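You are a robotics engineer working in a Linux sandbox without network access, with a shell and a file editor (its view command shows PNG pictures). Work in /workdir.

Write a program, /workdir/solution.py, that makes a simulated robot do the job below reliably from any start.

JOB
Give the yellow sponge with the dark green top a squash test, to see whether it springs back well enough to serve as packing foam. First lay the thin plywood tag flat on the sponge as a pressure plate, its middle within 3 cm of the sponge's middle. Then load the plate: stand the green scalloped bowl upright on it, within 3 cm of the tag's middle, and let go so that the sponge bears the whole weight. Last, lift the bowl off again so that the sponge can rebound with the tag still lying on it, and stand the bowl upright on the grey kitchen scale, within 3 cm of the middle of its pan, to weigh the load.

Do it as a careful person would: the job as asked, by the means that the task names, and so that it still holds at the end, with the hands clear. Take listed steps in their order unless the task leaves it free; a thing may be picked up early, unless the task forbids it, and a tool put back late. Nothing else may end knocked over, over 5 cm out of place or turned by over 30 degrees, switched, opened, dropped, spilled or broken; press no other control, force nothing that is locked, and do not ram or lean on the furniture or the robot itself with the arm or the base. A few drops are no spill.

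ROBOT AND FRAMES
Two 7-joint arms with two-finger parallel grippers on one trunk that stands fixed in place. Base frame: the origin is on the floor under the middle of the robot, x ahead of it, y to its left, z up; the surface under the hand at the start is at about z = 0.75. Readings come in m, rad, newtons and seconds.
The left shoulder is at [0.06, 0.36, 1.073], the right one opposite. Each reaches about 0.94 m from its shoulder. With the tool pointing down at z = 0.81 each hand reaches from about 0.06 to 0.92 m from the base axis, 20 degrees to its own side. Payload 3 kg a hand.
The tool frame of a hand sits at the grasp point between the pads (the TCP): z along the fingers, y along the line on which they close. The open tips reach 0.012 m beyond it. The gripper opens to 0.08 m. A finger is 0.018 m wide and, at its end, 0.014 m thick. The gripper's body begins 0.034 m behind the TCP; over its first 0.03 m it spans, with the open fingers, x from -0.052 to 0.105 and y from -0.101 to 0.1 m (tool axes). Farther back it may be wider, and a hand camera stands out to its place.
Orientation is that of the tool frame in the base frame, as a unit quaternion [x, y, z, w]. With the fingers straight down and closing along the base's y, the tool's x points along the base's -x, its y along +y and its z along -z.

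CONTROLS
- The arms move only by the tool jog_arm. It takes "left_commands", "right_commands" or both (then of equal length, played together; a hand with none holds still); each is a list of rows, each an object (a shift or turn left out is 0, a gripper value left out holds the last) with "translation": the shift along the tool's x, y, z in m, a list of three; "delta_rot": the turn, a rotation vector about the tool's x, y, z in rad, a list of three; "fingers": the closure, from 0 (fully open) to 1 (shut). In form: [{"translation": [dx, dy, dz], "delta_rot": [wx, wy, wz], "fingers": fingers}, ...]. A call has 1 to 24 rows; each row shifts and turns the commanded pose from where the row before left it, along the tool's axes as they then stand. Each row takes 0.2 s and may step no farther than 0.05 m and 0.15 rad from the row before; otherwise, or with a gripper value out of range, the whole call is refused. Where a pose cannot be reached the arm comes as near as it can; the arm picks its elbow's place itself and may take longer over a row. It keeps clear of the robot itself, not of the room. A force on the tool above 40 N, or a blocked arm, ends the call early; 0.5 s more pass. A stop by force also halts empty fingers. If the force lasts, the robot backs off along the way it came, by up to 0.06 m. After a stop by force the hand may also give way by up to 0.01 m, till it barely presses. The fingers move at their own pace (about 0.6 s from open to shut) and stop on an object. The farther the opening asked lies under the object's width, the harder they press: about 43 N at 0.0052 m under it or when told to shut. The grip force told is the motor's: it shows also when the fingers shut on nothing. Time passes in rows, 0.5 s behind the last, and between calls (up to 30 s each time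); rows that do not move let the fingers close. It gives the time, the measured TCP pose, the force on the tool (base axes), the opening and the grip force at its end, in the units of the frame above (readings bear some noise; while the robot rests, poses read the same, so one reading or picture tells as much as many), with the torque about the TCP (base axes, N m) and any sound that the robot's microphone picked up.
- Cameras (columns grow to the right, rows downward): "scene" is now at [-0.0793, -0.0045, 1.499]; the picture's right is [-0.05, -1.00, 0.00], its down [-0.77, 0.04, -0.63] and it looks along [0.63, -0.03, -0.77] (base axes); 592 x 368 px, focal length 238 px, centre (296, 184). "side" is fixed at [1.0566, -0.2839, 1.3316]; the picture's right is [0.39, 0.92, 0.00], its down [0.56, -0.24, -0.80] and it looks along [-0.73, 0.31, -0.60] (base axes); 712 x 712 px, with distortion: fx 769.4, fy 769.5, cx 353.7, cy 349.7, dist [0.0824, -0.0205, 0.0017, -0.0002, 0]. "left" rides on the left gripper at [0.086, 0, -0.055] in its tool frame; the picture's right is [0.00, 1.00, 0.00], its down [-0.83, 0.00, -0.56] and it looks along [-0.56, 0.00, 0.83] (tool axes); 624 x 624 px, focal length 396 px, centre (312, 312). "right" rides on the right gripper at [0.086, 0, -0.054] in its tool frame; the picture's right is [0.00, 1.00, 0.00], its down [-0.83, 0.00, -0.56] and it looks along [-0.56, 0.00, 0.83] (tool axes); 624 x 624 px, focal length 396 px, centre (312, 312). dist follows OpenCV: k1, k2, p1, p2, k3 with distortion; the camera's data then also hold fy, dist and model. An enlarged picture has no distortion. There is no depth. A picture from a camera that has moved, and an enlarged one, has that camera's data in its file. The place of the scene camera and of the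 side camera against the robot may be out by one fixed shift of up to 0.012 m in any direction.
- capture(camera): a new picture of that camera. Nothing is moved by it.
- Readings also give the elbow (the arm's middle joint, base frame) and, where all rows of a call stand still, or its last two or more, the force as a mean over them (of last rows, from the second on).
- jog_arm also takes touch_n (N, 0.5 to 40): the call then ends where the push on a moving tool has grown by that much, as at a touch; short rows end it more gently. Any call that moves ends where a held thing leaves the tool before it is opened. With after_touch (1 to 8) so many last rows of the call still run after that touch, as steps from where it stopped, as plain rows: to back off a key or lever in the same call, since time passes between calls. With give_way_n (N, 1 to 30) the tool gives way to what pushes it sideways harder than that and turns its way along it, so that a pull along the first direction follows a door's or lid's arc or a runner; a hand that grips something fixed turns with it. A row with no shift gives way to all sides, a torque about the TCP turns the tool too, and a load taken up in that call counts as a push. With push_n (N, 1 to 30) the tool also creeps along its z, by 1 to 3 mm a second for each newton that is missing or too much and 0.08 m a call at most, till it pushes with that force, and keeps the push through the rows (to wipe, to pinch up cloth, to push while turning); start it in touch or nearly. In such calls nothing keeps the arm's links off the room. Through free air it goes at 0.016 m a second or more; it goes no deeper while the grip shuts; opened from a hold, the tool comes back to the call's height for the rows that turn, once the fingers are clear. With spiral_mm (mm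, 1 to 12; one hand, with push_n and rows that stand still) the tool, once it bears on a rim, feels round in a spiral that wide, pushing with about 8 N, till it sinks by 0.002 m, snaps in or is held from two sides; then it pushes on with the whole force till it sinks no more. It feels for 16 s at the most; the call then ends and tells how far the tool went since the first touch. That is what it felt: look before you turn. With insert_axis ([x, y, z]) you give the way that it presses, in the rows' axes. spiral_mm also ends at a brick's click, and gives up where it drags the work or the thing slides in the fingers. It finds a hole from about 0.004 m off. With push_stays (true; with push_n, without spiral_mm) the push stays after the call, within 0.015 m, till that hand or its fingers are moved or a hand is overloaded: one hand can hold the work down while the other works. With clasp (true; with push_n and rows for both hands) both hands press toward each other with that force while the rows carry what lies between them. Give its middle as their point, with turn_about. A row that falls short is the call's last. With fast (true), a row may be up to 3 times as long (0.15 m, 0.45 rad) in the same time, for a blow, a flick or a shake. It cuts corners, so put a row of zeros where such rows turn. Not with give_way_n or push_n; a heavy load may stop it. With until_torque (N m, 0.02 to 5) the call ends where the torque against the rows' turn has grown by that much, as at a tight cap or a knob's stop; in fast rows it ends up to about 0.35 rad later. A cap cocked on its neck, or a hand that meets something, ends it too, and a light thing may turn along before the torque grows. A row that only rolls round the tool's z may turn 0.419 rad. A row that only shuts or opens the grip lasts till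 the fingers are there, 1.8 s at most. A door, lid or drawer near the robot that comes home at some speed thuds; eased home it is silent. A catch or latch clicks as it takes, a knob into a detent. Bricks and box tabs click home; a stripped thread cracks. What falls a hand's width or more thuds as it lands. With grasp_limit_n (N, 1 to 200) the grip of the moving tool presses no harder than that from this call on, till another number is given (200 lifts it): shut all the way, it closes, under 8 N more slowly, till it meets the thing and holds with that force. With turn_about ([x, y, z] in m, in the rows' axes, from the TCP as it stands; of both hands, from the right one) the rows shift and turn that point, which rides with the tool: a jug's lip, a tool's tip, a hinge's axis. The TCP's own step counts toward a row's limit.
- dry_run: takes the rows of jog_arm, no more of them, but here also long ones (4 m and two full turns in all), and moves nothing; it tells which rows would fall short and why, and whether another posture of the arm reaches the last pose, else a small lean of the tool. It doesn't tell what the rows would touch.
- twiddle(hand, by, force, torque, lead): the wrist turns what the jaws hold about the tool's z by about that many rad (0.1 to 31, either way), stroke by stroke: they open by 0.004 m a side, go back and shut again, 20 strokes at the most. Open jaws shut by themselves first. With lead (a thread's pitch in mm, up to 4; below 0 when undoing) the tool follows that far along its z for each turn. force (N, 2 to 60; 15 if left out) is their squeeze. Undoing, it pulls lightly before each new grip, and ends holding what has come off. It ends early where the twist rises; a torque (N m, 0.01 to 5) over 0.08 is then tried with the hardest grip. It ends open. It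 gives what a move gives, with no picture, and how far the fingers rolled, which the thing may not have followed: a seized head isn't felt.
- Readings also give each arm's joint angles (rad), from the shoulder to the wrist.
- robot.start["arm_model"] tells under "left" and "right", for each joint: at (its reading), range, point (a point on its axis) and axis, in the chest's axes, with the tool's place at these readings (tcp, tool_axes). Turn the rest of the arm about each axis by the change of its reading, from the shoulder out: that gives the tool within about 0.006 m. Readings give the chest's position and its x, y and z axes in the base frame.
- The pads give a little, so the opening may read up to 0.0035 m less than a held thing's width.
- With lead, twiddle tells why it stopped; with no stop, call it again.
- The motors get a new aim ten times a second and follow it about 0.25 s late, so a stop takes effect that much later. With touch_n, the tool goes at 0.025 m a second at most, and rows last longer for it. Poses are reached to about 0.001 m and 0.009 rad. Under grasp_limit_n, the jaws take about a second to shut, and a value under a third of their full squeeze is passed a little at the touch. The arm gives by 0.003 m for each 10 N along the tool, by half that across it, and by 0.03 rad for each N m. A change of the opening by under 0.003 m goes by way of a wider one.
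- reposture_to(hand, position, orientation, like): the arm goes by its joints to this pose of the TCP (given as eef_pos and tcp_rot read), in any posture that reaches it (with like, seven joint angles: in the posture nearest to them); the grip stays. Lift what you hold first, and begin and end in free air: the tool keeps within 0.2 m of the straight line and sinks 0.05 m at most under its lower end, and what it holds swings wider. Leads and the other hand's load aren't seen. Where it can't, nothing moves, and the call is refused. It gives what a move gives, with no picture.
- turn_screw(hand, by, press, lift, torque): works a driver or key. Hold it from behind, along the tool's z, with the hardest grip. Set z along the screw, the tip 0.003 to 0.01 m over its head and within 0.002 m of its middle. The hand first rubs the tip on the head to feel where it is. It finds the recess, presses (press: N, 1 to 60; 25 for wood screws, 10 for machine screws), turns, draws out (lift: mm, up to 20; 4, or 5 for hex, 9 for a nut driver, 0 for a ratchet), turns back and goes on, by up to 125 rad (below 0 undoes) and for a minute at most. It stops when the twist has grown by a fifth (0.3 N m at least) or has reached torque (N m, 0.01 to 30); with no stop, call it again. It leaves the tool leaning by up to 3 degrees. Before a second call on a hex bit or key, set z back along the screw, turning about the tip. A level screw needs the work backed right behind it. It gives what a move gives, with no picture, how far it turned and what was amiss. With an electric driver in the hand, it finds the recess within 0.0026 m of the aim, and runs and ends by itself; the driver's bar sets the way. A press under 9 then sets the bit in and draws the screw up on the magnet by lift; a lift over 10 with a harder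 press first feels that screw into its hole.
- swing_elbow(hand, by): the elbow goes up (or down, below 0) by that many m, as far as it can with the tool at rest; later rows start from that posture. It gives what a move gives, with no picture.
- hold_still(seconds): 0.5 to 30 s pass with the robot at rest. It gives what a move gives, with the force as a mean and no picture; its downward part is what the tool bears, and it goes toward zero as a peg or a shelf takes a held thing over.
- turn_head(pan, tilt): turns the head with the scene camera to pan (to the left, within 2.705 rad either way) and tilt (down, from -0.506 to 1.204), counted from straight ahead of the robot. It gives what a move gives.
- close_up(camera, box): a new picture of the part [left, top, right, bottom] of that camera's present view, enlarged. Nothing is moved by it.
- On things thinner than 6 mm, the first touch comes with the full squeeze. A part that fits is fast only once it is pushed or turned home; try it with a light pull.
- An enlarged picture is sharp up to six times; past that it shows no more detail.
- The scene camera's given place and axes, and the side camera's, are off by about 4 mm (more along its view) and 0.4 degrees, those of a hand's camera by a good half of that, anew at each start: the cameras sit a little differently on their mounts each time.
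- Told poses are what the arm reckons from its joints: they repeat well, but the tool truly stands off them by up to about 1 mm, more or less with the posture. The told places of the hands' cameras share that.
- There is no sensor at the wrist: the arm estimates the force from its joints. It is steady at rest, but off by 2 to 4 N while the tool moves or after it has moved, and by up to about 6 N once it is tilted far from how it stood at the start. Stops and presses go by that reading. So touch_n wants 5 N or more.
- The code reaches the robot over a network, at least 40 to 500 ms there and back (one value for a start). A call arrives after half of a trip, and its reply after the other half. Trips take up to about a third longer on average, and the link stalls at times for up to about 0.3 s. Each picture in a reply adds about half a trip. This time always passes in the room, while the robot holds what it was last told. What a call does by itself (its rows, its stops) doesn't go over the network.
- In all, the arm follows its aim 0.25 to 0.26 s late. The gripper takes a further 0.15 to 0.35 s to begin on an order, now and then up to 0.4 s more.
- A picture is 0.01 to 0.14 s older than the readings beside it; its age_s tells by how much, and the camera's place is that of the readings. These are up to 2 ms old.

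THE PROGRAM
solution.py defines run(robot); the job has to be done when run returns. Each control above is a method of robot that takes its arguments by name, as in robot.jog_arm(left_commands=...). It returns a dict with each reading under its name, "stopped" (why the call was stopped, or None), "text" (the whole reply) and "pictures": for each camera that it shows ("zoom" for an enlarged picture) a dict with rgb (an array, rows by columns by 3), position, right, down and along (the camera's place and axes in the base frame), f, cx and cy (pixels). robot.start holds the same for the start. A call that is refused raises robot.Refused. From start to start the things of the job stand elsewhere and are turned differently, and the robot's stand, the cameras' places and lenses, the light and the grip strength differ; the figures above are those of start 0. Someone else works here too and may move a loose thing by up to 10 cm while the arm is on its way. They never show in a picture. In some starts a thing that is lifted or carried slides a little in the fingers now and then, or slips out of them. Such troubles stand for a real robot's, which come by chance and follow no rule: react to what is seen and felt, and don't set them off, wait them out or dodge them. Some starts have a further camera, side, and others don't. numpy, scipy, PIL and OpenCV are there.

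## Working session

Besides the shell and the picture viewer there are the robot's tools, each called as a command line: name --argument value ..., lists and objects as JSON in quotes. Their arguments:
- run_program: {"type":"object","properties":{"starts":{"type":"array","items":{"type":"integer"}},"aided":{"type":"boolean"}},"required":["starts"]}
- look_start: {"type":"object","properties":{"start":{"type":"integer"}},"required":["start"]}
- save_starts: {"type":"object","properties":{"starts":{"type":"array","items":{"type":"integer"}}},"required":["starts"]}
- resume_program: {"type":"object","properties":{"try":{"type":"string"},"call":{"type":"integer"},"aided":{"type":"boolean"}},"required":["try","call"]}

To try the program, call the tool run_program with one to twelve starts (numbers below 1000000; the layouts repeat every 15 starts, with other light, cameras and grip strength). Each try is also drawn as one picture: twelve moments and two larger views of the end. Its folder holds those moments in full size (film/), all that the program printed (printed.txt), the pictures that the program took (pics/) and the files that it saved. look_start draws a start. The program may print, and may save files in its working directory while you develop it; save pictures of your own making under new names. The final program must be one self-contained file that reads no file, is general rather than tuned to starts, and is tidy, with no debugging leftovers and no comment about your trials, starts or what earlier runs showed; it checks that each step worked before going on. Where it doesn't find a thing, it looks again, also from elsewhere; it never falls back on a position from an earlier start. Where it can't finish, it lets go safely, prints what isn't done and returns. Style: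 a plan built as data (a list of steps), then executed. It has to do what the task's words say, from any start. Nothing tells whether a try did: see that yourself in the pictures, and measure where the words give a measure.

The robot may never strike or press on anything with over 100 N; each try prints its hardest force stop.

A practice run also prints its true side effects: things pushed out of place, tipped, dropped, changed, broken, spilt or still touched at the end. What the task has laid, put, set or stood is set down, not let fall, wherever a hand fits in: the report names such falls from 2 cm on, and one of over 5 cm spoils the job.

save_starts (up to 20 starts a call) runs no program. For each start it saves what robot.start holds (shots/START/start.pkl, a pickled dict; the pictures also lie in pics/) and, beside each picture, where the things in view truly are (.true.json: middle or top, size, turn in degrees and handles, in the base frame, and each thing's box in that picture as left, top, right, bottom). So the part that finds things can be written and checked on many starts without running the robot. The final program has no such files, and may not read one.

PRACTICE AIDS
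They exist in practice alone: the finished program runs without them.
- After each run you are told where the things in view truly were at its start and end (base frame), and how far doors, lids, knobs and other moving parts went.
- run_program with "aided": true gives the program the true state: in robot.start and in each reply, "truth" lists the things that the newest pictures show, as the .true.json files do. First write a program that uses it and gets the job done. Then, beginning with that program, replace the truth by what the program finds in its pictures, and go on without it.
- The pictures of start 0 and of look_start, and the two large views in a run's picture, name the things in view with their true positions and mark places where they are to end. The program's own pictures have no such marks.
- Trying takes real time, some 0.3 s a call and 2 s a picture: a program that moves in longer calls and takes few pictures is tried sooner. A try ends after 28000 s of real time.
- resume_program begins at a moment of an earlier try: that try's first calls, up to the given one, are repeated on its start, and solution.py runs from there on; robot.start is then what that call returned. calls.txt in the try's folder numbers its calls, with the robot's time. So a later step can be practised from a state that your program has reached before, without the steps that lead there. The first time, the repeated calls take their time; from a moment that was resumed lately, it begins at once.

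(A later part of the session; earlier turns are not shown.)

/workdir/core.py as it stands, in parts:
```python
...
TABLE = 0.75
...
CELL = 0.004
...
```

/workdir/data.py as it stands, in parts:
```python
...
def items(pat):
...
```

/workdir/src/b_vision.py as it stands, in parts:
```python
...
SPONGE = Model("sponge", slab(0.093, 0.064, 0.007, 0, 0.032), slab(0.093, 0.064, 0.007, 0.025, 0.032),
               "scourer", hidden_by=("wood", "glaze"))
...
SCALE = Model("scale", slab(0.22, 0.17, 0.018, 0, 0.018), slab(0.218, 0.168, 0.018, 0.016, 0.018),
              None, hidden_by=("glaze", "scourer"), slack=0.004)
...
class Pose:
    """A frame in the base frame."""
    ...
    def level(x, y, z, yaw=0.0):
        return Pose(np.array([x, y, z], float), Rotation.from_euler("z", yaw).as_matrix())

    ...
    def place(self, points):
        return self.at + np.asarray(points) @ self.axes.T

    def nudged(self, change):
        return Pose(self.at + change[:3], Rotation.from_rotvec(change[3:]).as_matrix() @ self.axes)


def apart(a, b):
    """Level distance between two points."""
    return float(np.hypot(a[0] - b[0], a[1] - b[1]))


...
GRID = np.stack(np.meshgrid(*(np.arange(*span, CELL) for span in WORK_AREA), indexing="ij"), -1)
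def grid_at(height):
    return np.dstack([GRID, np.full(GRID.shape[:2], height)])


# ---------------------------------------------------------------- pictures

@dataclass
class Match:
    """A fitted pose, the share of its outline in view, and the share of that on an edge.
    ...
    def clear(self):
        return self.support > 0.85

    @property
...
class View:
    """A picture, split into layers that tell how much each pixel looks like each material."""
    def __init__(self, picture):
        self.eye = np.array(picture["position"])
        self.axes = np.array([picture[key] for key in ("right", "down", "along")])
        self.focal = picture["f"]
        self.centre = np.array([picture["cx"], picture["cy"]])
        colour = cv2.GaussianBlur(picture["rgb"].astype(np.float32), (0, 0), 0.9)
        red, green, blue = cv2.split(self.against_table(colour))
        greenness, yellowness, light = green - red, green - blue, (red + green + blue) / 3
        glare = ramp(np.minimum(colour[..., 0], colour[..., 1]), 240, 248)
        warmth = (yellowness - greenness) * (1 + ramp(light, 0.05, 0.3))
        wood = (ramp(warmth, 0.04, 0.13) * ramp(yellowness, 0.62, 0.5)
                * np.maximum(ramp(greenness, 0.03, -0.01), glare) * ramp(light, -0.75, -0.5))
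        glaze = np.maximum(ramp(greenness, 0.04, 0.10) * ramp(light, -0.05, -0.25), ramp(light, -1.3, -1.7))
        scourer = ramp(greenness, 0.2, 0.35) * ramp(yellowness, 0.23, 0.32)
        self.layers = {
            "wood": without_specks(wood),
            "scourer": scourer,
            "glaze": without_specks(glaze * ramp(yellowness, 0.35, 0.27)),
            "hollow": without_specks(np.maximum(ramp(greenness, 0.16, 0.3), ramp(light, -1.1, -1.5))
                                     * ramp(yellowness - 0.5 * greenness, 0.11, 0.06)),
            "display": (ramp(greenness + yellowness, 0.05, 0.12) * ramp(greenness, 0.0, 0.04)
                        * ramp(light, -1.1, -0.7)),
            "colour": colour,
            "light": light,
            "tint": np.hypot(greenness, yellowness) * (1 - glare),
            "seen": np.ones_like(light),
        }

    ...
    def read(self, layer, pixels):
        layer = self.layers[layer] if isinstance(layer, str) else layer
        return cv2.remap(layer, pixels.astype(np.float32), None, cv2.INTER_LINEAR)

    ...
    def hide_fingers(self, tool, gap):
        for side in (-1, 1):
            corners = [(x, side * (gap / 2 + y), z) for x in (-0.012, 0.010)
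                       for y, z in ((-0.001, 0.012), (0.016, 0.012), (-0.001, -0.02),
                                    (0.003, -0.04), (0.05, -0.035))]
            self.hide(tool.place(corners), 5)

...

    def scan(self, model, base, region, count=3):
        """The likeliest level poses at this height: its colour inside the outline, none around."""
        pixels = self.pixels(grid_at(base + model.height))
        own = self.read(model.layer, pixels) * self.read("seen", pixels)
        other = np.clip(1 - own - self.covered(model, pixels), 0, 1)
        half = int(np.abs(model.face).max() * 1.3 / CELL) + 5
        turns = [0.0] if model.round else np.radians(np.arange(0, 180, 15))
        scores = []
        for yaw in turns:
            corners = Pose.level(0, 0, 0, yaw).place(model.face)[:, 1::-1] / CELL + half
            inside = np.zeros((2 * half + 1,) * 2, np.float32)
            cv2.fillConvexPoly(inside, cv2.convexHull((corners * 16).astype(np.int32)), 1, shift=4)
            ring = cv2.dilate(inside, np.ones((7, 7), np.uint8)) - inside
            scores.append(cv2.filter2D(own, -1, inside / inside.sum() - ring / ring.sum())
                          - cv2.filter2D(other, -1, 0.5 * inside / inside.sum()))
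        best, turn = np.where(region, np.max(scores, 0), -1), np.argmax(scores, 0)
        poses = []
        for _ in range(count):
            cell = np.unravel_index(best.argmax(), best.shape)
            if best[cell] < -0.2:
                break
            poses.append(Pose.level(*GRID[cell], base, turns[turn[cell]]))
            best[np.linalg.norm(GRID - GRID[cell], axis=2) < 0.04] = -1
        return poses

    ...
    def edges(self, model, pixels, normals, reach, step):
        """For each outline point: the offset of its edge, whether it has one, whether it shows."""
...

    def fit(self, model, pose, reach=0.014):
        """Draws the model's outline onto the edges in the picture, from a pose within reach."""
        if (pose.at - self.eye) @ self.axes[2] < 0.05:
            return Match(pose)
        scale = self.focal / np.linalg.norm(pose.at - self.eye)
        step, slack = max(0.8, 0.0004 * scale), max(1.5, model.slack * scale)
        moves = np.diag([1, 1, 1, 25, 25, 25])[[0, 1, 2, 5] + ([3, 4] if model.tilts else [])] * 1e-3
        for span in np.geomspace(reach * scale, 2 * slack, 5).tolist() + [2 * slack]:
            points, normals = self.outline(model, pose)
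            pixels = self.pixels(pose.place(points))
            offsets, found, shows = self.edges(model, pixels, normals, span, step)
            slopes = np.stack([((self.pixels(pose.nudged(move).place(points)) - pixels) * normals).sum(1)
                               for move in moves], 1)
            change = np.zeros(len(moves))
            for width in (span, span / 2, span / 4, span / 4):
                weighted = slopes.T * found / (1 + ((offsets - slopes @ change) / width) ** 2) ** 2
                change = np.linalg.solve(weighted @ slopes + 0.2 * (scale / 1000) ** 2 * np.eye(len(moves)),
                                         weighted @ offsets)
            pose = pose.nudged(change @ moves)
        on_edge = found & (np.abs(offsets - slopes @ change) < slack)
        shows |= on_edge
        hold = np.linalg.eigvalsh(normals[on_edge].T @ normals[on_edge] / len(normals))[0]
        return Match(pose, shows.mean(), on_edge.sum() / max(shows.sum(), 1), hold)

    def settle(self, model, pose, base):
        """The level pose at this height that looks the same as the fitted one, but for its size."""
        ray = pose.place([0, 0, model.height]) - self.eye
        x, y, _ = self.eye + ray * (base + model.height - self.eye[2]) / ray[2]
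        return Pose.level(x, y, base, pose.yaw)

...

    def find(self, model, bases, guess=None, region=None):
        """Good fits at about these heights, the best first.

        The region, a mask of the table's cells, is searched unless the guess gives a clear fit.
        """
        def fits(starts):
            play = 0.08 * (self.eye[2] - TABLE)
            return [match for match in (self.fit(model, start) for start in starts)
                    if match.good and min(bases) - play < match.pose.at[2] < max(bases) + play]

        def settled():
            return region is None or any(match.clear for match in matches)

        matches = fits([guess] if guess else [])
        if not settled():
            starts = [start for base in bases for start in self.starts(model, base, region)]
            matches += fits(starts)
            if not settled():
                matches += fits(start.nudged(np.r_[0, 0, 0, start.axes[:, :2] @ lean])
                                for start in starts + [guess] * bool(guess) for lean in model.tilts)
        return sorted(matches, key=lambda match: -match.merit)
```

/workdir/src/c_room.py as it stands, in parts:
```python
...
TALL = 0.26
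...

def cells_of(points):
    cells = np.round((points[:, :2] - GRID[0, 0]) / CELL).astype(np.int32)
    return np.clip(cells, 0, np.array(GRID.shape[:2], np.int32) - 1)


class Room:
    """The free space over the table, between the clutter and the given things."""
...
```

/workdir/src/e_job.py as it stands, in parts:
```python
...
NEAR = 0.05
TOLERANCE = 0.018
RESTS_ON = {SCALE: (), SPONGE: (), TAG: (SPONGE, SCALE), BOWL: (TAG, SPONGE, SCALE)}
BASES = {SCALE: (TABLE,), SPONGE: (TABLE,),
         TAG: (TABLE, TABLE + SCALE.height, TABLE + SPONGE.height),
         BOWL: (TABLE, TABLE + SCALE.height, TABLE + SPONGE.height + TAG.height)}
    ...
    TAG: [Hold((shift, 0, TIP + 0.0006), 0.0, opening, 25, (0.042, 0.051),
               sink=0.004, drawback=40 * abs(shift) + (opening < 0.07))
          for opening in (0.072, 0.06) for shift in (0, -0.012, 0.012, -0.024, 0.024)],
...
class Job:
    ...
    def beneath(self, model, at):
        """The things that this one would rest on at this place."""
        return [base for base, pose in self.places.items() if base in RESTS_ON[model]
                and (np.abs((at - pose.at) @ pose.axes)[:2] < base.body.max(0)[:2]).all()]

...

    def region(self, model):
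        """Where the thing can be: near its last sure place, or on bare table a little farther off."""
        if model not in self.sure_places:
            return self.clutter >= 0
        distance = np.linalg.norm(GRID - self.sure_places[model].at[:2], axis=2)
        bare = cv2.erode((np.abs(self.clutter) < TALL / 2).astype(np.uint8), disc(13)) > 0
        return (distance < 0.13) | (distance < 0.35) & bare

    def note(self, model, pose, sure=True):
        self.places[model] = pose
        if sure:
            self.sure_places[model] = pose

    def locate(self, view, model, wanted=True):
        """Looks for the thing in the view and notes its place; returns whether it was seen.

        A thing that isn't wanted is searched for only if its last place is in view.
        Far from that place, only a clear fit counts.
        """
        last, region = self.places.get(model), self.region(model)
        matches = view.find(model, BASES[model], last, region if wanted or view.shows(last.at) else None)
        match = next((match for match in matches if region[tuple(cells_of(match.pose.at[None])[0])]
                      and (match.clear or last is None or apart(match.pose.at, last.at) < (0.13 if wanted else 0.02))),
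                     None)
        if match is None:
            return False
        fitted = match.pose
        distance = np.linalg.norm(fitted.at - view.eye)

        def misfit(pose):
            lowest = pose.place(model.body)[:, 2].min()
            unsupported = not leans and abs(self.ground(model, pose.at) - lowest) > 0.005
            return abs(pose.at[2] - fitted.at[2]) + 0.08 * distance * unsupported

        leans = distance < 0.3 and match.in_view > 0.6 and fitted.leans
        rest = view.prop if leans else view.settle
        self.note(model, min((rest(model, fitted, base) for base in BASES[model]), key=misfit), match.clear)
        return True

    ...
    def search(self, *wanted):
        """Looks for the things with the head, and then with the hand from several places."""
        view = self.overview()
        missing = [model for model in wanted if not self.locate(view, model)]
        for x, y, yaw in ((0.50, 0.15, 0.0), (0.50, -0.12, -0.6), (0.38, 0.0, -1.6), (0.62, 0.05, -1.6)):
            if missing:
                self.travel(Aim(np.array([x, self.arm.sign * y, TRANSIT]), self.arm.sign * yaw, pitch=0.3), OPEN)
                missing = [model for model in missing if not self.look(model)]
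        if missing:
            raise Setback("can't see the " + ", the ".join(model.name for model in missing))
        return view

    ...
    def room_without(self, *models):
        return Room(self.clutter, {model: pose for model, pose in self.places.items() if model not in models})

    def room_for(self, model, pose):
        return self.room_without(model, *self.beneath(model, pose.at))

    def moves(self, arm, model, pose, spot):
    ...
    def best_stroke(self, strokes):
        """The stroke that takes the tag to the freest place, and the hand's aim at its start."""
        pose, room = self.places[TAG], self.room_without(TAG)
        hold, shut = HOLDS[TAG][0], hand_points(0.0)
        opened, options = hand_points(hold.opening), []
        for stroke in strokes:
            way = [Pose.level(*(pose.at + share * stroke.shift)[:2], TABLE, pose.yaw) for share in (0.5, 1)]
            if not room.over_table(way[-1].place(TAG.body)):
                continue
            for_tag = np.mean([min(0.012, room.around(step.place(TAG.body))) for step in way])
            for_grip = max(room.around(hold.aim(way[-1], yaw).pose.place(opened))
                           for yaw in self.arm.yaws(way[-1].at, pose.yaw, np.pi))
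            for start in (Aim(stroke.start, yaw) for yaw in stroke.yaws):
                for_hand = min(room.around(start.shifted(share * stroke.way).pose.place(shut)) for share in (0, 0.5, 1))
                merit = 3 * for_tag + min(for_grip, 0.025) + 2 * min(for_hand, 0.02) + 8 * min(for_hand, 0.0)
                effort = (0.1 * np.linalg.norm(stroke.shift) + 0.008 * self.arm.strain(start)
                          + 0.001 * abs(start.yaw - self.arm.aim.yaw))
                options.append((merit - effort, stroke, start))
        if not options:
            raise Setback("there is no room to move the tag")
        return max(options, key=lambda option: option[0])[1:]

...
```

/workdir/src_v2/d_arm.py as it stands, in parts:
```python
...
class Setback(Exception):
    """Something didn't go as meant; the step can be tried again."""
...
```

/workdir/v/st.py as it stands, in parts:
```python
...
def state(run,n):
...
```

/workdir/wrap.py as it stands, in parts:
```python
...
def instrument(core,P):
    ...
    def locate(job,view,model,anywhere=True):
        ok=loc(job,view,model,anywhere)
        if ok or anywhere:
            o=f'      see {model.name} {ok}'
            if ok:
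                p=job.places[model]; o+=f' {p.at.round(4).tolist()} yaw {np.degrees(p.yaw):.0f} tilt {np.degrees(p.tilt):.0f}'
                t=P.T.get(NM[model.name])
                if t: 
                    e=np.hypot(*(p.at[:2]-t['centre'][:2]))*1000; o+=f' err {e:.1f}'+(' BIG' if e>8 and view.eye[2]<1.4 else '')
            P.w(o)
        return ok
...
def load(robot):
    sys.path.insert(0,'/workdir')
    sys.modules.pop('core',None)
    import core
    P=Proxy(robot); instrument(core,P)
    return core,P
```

```bash
cd /workdir && python3 - <<'E'
def sub(p,a,b,n=1):
    s=open(p).read(); assert s.count(a)==n,(p,a,s.count(a)); open(p,'w').write(s.replace(a,b))
V='src/b_vision.py'; R='src/c_room.py'; J='src/e_job.py'; A='src/d_arm.py'
sub(V,"        return self.support > 0.85\n","        return self.support > 0.85 and self.in_view > 0.55\n")
sub(V,'''    return np.dstack([GRID, np.full(GRID.shape[:2], height)])
''','''    return np.dstack([GRID, np.full(GRID.shape[:2], height)])


def cells_of(points):
    cells = np.round((points[..., :2] - GRID[0, 0]) / CELL).astype(np.int32)
    return np.clip(cells, 0, np.array(GRID.shape[:2], np.int32) - 1)
''')
sub(R,'''def cells_of(points):
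    cells = np.round((points[:, :2] - GRID[0, 0]) / CELL).astype(np.int32)
    return np.clip(cells, 0, np.array(GRID.shape[:2], np.int32) - 1)


''','')
sub(V,'''        self.centre = np.array([picture["cx"], picture["cy"]])
''','''        self.centre = np.array([picture["cx"], picture["cy"]])
        self.boxes = {}
''')
sub(V,'''    def scan(self''','''    def behind_boxes(self, model, points):
        """Which of the thing's points lie well behind the other box-shaped things."""
        behind = np.zeros(len(points), bool)
        for other, pose in self.boxes.items():
            rays, eye = (points - self.eye) @ pose.axes + 1e-9, (self.eye - pose.at) @ pose.axes
            faces = np.stack([(corner - eye) / rays for corner in (other.body.min(0), other.body.max(0))])
            enters, leaves = faces.min(0).max(1), faces.max(0).min(1)
            behind |= (other is not model) & (enters < leaves) & ((1 - enters) * np.linalg.norm(rays, axis=1) > 0.012)
        return behind

    def scan(self''')
sub(V,'''            offsets, found, shows = self.edges(model, pixels, normals, span, step)
''','''            offsets, found, shows = self.edges(model, pixels, normals, span, step)
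            found, shows = (found, shows) & ~self.behind_boxes(model, pose.place(points))
''')
s=open(V).read()
i=s.index("    def find(self")
s=s[:i]+'''    def find(self, model, bases, region, guess=None, scan=True):
        """Good fits at about these heights and in the region, a mask of the table's cells; the best first.

        Fitting begins at the guess, and goes on to level and then leaning poses till one is clear.
        """
        def fits(starts):
            play = 0.08 * (self.eye[2] - TABLE)
            return [match for match in (self.fit(model, start) for start in starts)
                    if match.good and min(bases) - play < match.pose.at[2] < max(bases) + play
                    and region[tuple(cells_of(match.pose.at))]]

        def settled():
            return not scan or any(match.clear for match in matches)

        guesses = [guess] if guess else []
        matches = fits(guesses)
        if not settled():
            starts = [start for base in bases for start in self.starts(model, base, region)]
            matches += fits(starts)
            if not settled():
                matches += fits(start.nudged(np.r_[0, 0, 0, start.axes[:, :2] @ tilt])
                                for start in guesses + starts for tilt in model.tilts)
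        return sorted(matches, key=lambda match: -match.merit)
'''
open(V,'w').write(s)

s=open(J).read()
i=s.index("    def region(self"); j=s.index("        fitted = match.pose")
s=s[:i]+'''    def region(self, model):
        """Where the thing can be: near its last sure place, or else anywhere between the clutter."""
        if model in self.sure_places:
            return np.linalg.norm(GRID - self.sure_places[model].at[:2], axis=2) < STRAY
        return np.abs(self.clutter) < TALL / 2

    def note(self, model, pose, sure=True):
        self.places[model] = pose
        if sure:
            self.sure_places[model] = pose

    def locate(self, view, model, wanted=True):
        """Looks for the thing in the view and notes its place; returns whether it was seen.

        A thing that isn't wanted is searched for only if its last place is in view.
        Far from that place, only a clear fit counts.
        """
        last, leeway = self.places.get(model), STRAY if wanted else 0.02
        view.boxes = {box: self.places[box] for box in (SPONGE, SCALE) if box in self.places}
        matches = view.find(model, BASES[model], self.region(model), last, wanted or view.shows(last.at))
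        match = next((match for match in matches
                      if match.clear or last is None or apart(match.pose.at, last.at) < leeway), None)
        if match is None:
            return False
'''+s[j:]
open(J,'w').write(s)
sub(J,"TOLERANCE = 0.018\n","TOLERANCE = 0.018\nSTRAY = 0.135\n")
sub(J,'''        if missing:
            raise Setback("can't see the "''','''        for model in missing:
            self.sure_places.pop(model, None)
        if missing:
            raise Setback("can't see the "''')
sub(J,'''        return self.room_without(model, *self.beneath(model, pose.at))
''','''        """The room around the thing at this pose; what lies wholly under it is not in the hand's way."""
        under = [other for other, place in self.places.items()
                 if max((place.place(other.body) - pose.at) @ pose.axes[:, 2]) < 0.006]
        return self.room_without(model, *under, *self.beneath(model, pose.at))
''')
sub(J,"sink=0.004","sink=0.003")
sub(J,'''                merit = 3 * for_tag + min(for_grip, 0.025) + 2 * min(for_hand, 0.02) + 8 * min(for_hand, 0.0)
''','''                if pose.leans and for_hand < -0.001:
                    continue
                merit = 3 * for_tag + min(for_grip, 0.025) + 2 * min(for_hand, 0.02)
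''')
sub('wrap.py',"ok=loc(job,view,model,anywhere)","ok=loc(job,view,model,anywhere)")
E
./build.sh; cat > v/d4.py <<'E'
import sys; sys.path[:0]=['/workdir','/workdir/v']
import st,core,numpy as np,pickle,io,contextlib
run=sys.argv[1]
for n in sys.argv[2:]:
    with contextlib.redirect_stdout(io.StringIO()) as o: job=st.state(run,int(n))
    d=pickle.load(open(f'runs/{run}/{int(n):03d}.pkl','rb'))
    t=[t for t in d['truth'] if 'gift' in t['name']][0]; s=[t for t in d['truth'] if t['name']=='sponge'][0]
    L=o.getvalue().split('\n')
    print(n,L[0],'|',[l for l in L if l.startswith('tag')][0][:45],'| true',t['centre'],t.get('yaw'),t.get('tilt'),'|',[l for l in L if l.startswith('sponge')][0][:42],s['centre'],s.get('yaw'))
E
python3 v/d4.py 016_start6 33 71 80 88 91 95 98; python3 v/d4.py 015_start4 32 52 96 99;  python3 v/d4.py 015_start6 39 42; python3 - <<'E'
import pickle
d=pickle.load(open('/workdir/runs/015_start4/096.pkl','rb')); print([t for t in d['truth'] if t['name']=='sponge'])
E
```

```text
33 look True | tag [ 0.372 -0.164  0.767] yaw 146 tilt 45 [- | true [0.369, -0.163, 0.768] 146.0 46 | sponge [ 0.372 -0.11   0.75 ] yaw 146 tilt [0.371, -0.108, 0.766] None
71 look True | tag [ 0.392 -0.148  0.758] yaw -1 tilt 16 [0. | true [0.395, -0.147, 0.751] 174.0 0 | sponge [ 0.37  -0.088  0.75 ] yaw 174 tilt [0.369, -0.087, 0.766] None
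80 look True | tag [ 0.392 -0.146  0.762] yaw 172 tilt 15 [0 | true [0.395, -0.147, 0.751] 174.0 0 | sponge [ 0.371 -0.089  0.75 ] yaw 174 tilt [0.369, -0.087, 0.766] None
88 look True | tag [ 0.388 -0.146  0.75 ] yaw 176 tilt 0 [0. | true [0.395, -0.147, 0.751] 174.0 0 | sponge [ 0.365 -0.088  0.75 ] yaw 174 tilt [0.369, -0.087, 0.766] None
91 look True | tag [ 0.397 -0.141  0.761] yaw -17 tilt 13 [- | true [0.395, -0.147, 0.751] 174.0 0 | sponge [ 0.369 -0.091  0.75 ] yaw -6 tilt  [0.369, -0.087, 0.766] None
95 look True | tag [ 0.386 -0.149  0.75 ] yaw -1 tilt 0 [-0. | true [0.395, -0.147, 0.751] 174.0 0 | sponge [ 0.365 -0.089  0.75 ] yaw 174 tilt [0.369, -0.087, 0.766] None
98 look True | tag [ 0.397 -0.149  0.75 ] yaw 167 tilt 0 [0. | true [0.395, -0.147, 0.751] 174.0 0 | sponge [ 0.369 -0.091  0.75 ] yaw 174 tilt [0.369, -0.087, 0.766] None
32 look True | tag [ 0.375 -0.036  0.768] yaw 113 tilt 46 [- | true [0.374, -0.035, 0.769] 113.0 46 | sponge [ 0.333 -0.056  0.75 ] yaw 114 tilt [0.333, -0.056, 0.766] None
52 look True | tag [ 0.375 -0.036  0.768] yaw 113 tilt 46 [- | true [0.374, -0.035, 0.769] 113.0 46 | sponge [ 0.333 -0.056  0.75 ] yaw 114 tilt [0.333, -0.056, 0.766] None
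96 look True | tag [ 0.286 -0.023  0.768] yaw 115 tilt 22 [- | true [0.284, -0.022, 0.768] 115.0 21 | sponge [ 0.306 -0.099  0.75 ] yaw 166 tilt [0.305, -0.099, 0.766] None
99 look True | tag [ 0.291 -0.039  0.75 ] yaw 115 tilt 0 [0. | true [0.284, -0.022, 0.768] 115.0 21 | sponge [ 0.305 -0.099  0.75 ] yaw 114 tilt [0.305, -0.099, 0.766] None
39 look True | tag [ 0.335 -0.136  0.771] yaw 138 tilt 60 [- | true [0.332, -0.135, 0.772] 138.0 61 | sponge [ 0.359 -0.106  0.75 ] yaw 138 tilt [0.359, -0.106, 0.766] None
42 look False | tag [ 0.332 -0.135  0.771] yaw 138 tilt 0 [0. | true [0.332, -0.135, 0.772] 138.0 61 | sponge [ 0.356 -0.11   0.75 ] yaw 138 tilt [0.359, -0.106, 0.766] None
[{'name': 'sponge', 'centre': [0.305, -0.099, 0.766], 'corners': [[0.255, -0.118, 0.753], [0.342, -0.139, 0.779], [0.356, -0.081, 0.767], [0.269, -0.06, 0.779]], 'top_z': 0.782}]
```

```bash
cd /workdir && python3 - <<'E'
def sub(p,a,b,n=1):
    s=open(p).read(); assert s.count(a)==n,(p,a,s.count(a)); open(p,'w').write(s.replace(a,b))
V='src/b_vision.py'; J='src/e_job.py'
sub(V,'''    def fit(self, model, pose, reach=0.014):
        """Draws the model's outline onto the edges in the picture, from a pose within reach."""''','''    def fit(self, model, pose, reach=0.014, level=False):
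        """Draws the model's outline onto the edges in the picture, from a pose within reach.

        With `level`, the pose keeps its height and its lean.
        """''')
sub(V,'''        moves = np.diag([1, 1, 1, 25, 25, 25])[[0, 1, 2, 5] + ([3, 4] if model.tilts else [])] * 1e-3
''','''        free = [0, 1, 5] if level else [0, 1, 2, 3, 4, 5] if model.tilts else [0, 1, 2, 5]
        moves = np.diag([1, 1, 1, 25, 25, 25])[free] * 1e-3
''')
E
./build.sh; cat > v/d5.py <<'E'
import sys; sys.path[:0]=['/workdir','/workdir/v']
import pickle,numpy as np,core,glob
from scipy.spatial.transform import Rotation as Ro
M=core.TAG
for f in sorted(glob.glob('runs/016_*/[0-9][0-9][0-9].pkl')):
    if int(f[-7:-4])>130: continue
    d=pickle.load(open(f,'rb')); k=list(d['pictures'])[0]; l=d['last']
    if k!='left' or 'approach' not in d['where'] or 'search' in d['where']: continue
    T={t['name']:t for t in d['truth']}
    if 'plywood gift tag' not in T or 'sponge' not in T: continue
    t=T['plywood gift tag']; s=T['sponge']; c=np.array(s['corners']); 
    v=core.View(d['pictures'][k]); v.hide_fingers(core.Pose(np.array(l[k+'_eef_pos']),Ro.from_quat(l[k+'_tcp_rot']).as_matrix()),l[k+'_finger_gap'])
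    for e in (c[1]-c[0],c[2]-c[1]):
        if np.hypot(*e[:2])>0.08: v.boxes={core.SPONGE:core.Pose.level(*s['centre'][:2],.75,np.arctan2(e[1],e[0]))}
    if 'kitchen scale' in T: v.boxes[core.SCALE]=core.Pose.level(*T['kitchen scale']['centre'][:2],.75,0)
    ms=v.find(M,core.BASES[M],np.linalg.norm(core.GRID-t['centre'][:2],axis=2)<.13)
    if not ms: print(f[9:-4],'none',t.get('tilt')); continue
    m=ms[0]
    if not m.pose.leans and t.get('tilt',0) in(0,180): continue
    L=max((v.fit(M,v.settle(M,m.pose,b),level=True) for b in core.BASES[M]),key=lambda m:m.support)
    print(f[9:-4],'true',t.get('tilt'),'fit %.0f s%.2f v%.2f'%(np.degrees(m.pose.tilt),m.support,m.in_view),'level s%.2f v%.2f z%.3f err %.1f'%(L.support,L.in_view,L.pose.at[2],1000*core.apart(L.pose.at,t['centre'])))
E
python3 v/d5.py
```

```text
start10/022 true 11 fit 11 s0.99 v1.00 level s0.90 v0.96 z0.782 err 0.6
start10/025 true 11 fit 11 s1.00 v1.00 level s0.84 v0.84 z0.768 err 3.2
start10/040 true 13 fit 14 s1.00 v1.00 level s1.00 v0.65 z0.768 err 3.2
start10/055 true 13 fit 13 s1.00 v1.00 level s0.84 v0.79 z0.768 err 3.9
start10/062 true 13 fit 14 s0.90 v1.00 level s0.74 v0.76 z0.768 err 5.5
start10/069 true 13 fit 14 s1.00 v1.00 level s0.79 v0.76 z0.768 err 6.4
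start10/072 true 13 fit 13 s1.00 v1.00 level s0.84 v0.79 z0.768 err 4.6
start10/080 true 13 fit 14 s1.00 v1.00 level s0.85 v0.78 z0.768 err 3.5
start10/085 true 13 fit 13 s1.00 v1.00 level s0.89 v0.78 z0.768 err 3.2
start10/093 true 12 fit 12 s1.00 v1.00 level s0.80 v0.81 z0.768 err 3.3
start10/100 true 12 fit 13 s1.00 v1.00 level s0.78 v0.45 z0.750 err 34.9
start10/107 true 12 fit 13 s0.84 v1.00 level s0.69 v0.80 z0.768 err 4.5
start10/114 true 12 fit 13 s0.84 v1.00 level s0.70 v0.76 z0.768 err 4.8
start10/122 true 12 fit 13 s0.94 v1.00 level s0.76 v0.79 z0.768 err 5.1
start10/129 true 12 fit 13 s1.00 v1.00 level s0.81 v0.80 z0.768 err 3.6
start2/025 true 45 fit 45 s1.00 v1.00 level s0.57 v0.68 z0.750 err 11.2
start2/054 true 26 fit 27 s1.00 v1.00 level s0.66 v0.62 z0.750 err 2.7
start2/057 true 26 fit 18 s0.93 v1.00 level s0.84 v1.00 z0.768 err 3.2
start2/072 true 44 fit 45 s1.00 v1.00 level s0.56 v0.71 z0.768 err 7.2
start4/025 true 29 fit 30 s1.00 v1.00 level s0.54 v0.76 z0.750 err 6.9
start4/028 true 29 fit 3 s0.91 v0.80 level s0.71 v0.81 z0.750 err 5.2
start4/043 true 24 fit 25 s1.00 v1.00 level s0.77 v0.65 z0.750 err 5.8
start4/046 true 24 fit 25 s1.00 v1.00 level s0.79 v0.72 z0.750 err 4.5
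start6/025 true 58 fit 56 s1.00 v0.99 level s0.54 v0.65 z0.750 err 14.9
start6/033 true 46 fit 46 s1.00 v1.00 level s0.61 v0.68 z0.750 err 9.5
start6/040 true 46 fit 46 s1.00 v1.00 level s0.69 v0.69 z0.750 err 8.6
start6/048 true 13 fit 12 s0.99 v0.99 level s0.86 v0.82 z0.750 err 5.7
start6/056 true 13 fit 14 s0.91 v0.88 level s0.81 v0.86 z0.768 err 3.1
start6/063 true 13 fit 27 s0.87 v0.95 level s0.78 v0.74 z0.750 err 7.0
start6/071 none 0
start6/080 none 0
start6/102 true 0 fit 14 s0.72 v1.00 level s0.56 v1.00 z0.750 err 13.3
start6/116 true 0 fit 15 s0.74 v1.00 level s0.57 v1.00 z0.750 err 13.0
```

```bash
cd /workdir && python3 - <<'E'
def sub(p,a,b,n=1):
    s=open(p).read(); assert s.count(a)==n,(p,a,s.count(a)); open(p,'w').write(s.replace(a,b))
V='src/b_vision.py'; J='src/e_job.py'
sub(V,'''    def fit(self, model, pose, reach=0.014, level=False):
        """Draws the model's outline onto the edges in the picture, from a pose within reach.

        With `level`, the pose keeps its height and its lean.
        """''','''    def fit(self, model, pose, reach=0.014):
        """Draws the model's outline onto the edges in the picture, from a pose within reach."""''')
sub(V,'''        free = [0, 1, 5] if level else [0, 1, 2, 3, 4, 5] if model.tilts else [0, 1, 2, 5]
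''','''        free = [0, 1, 2, 3, 4, 5] if model.tilts else [0, 1, 2, 5]
''')
E
./build.sh; echo '{"salt":1,"n":3}' > drops.json; cp drop_solution.py solution.py; python3 -c "import core"
```

```text
(no output)
```

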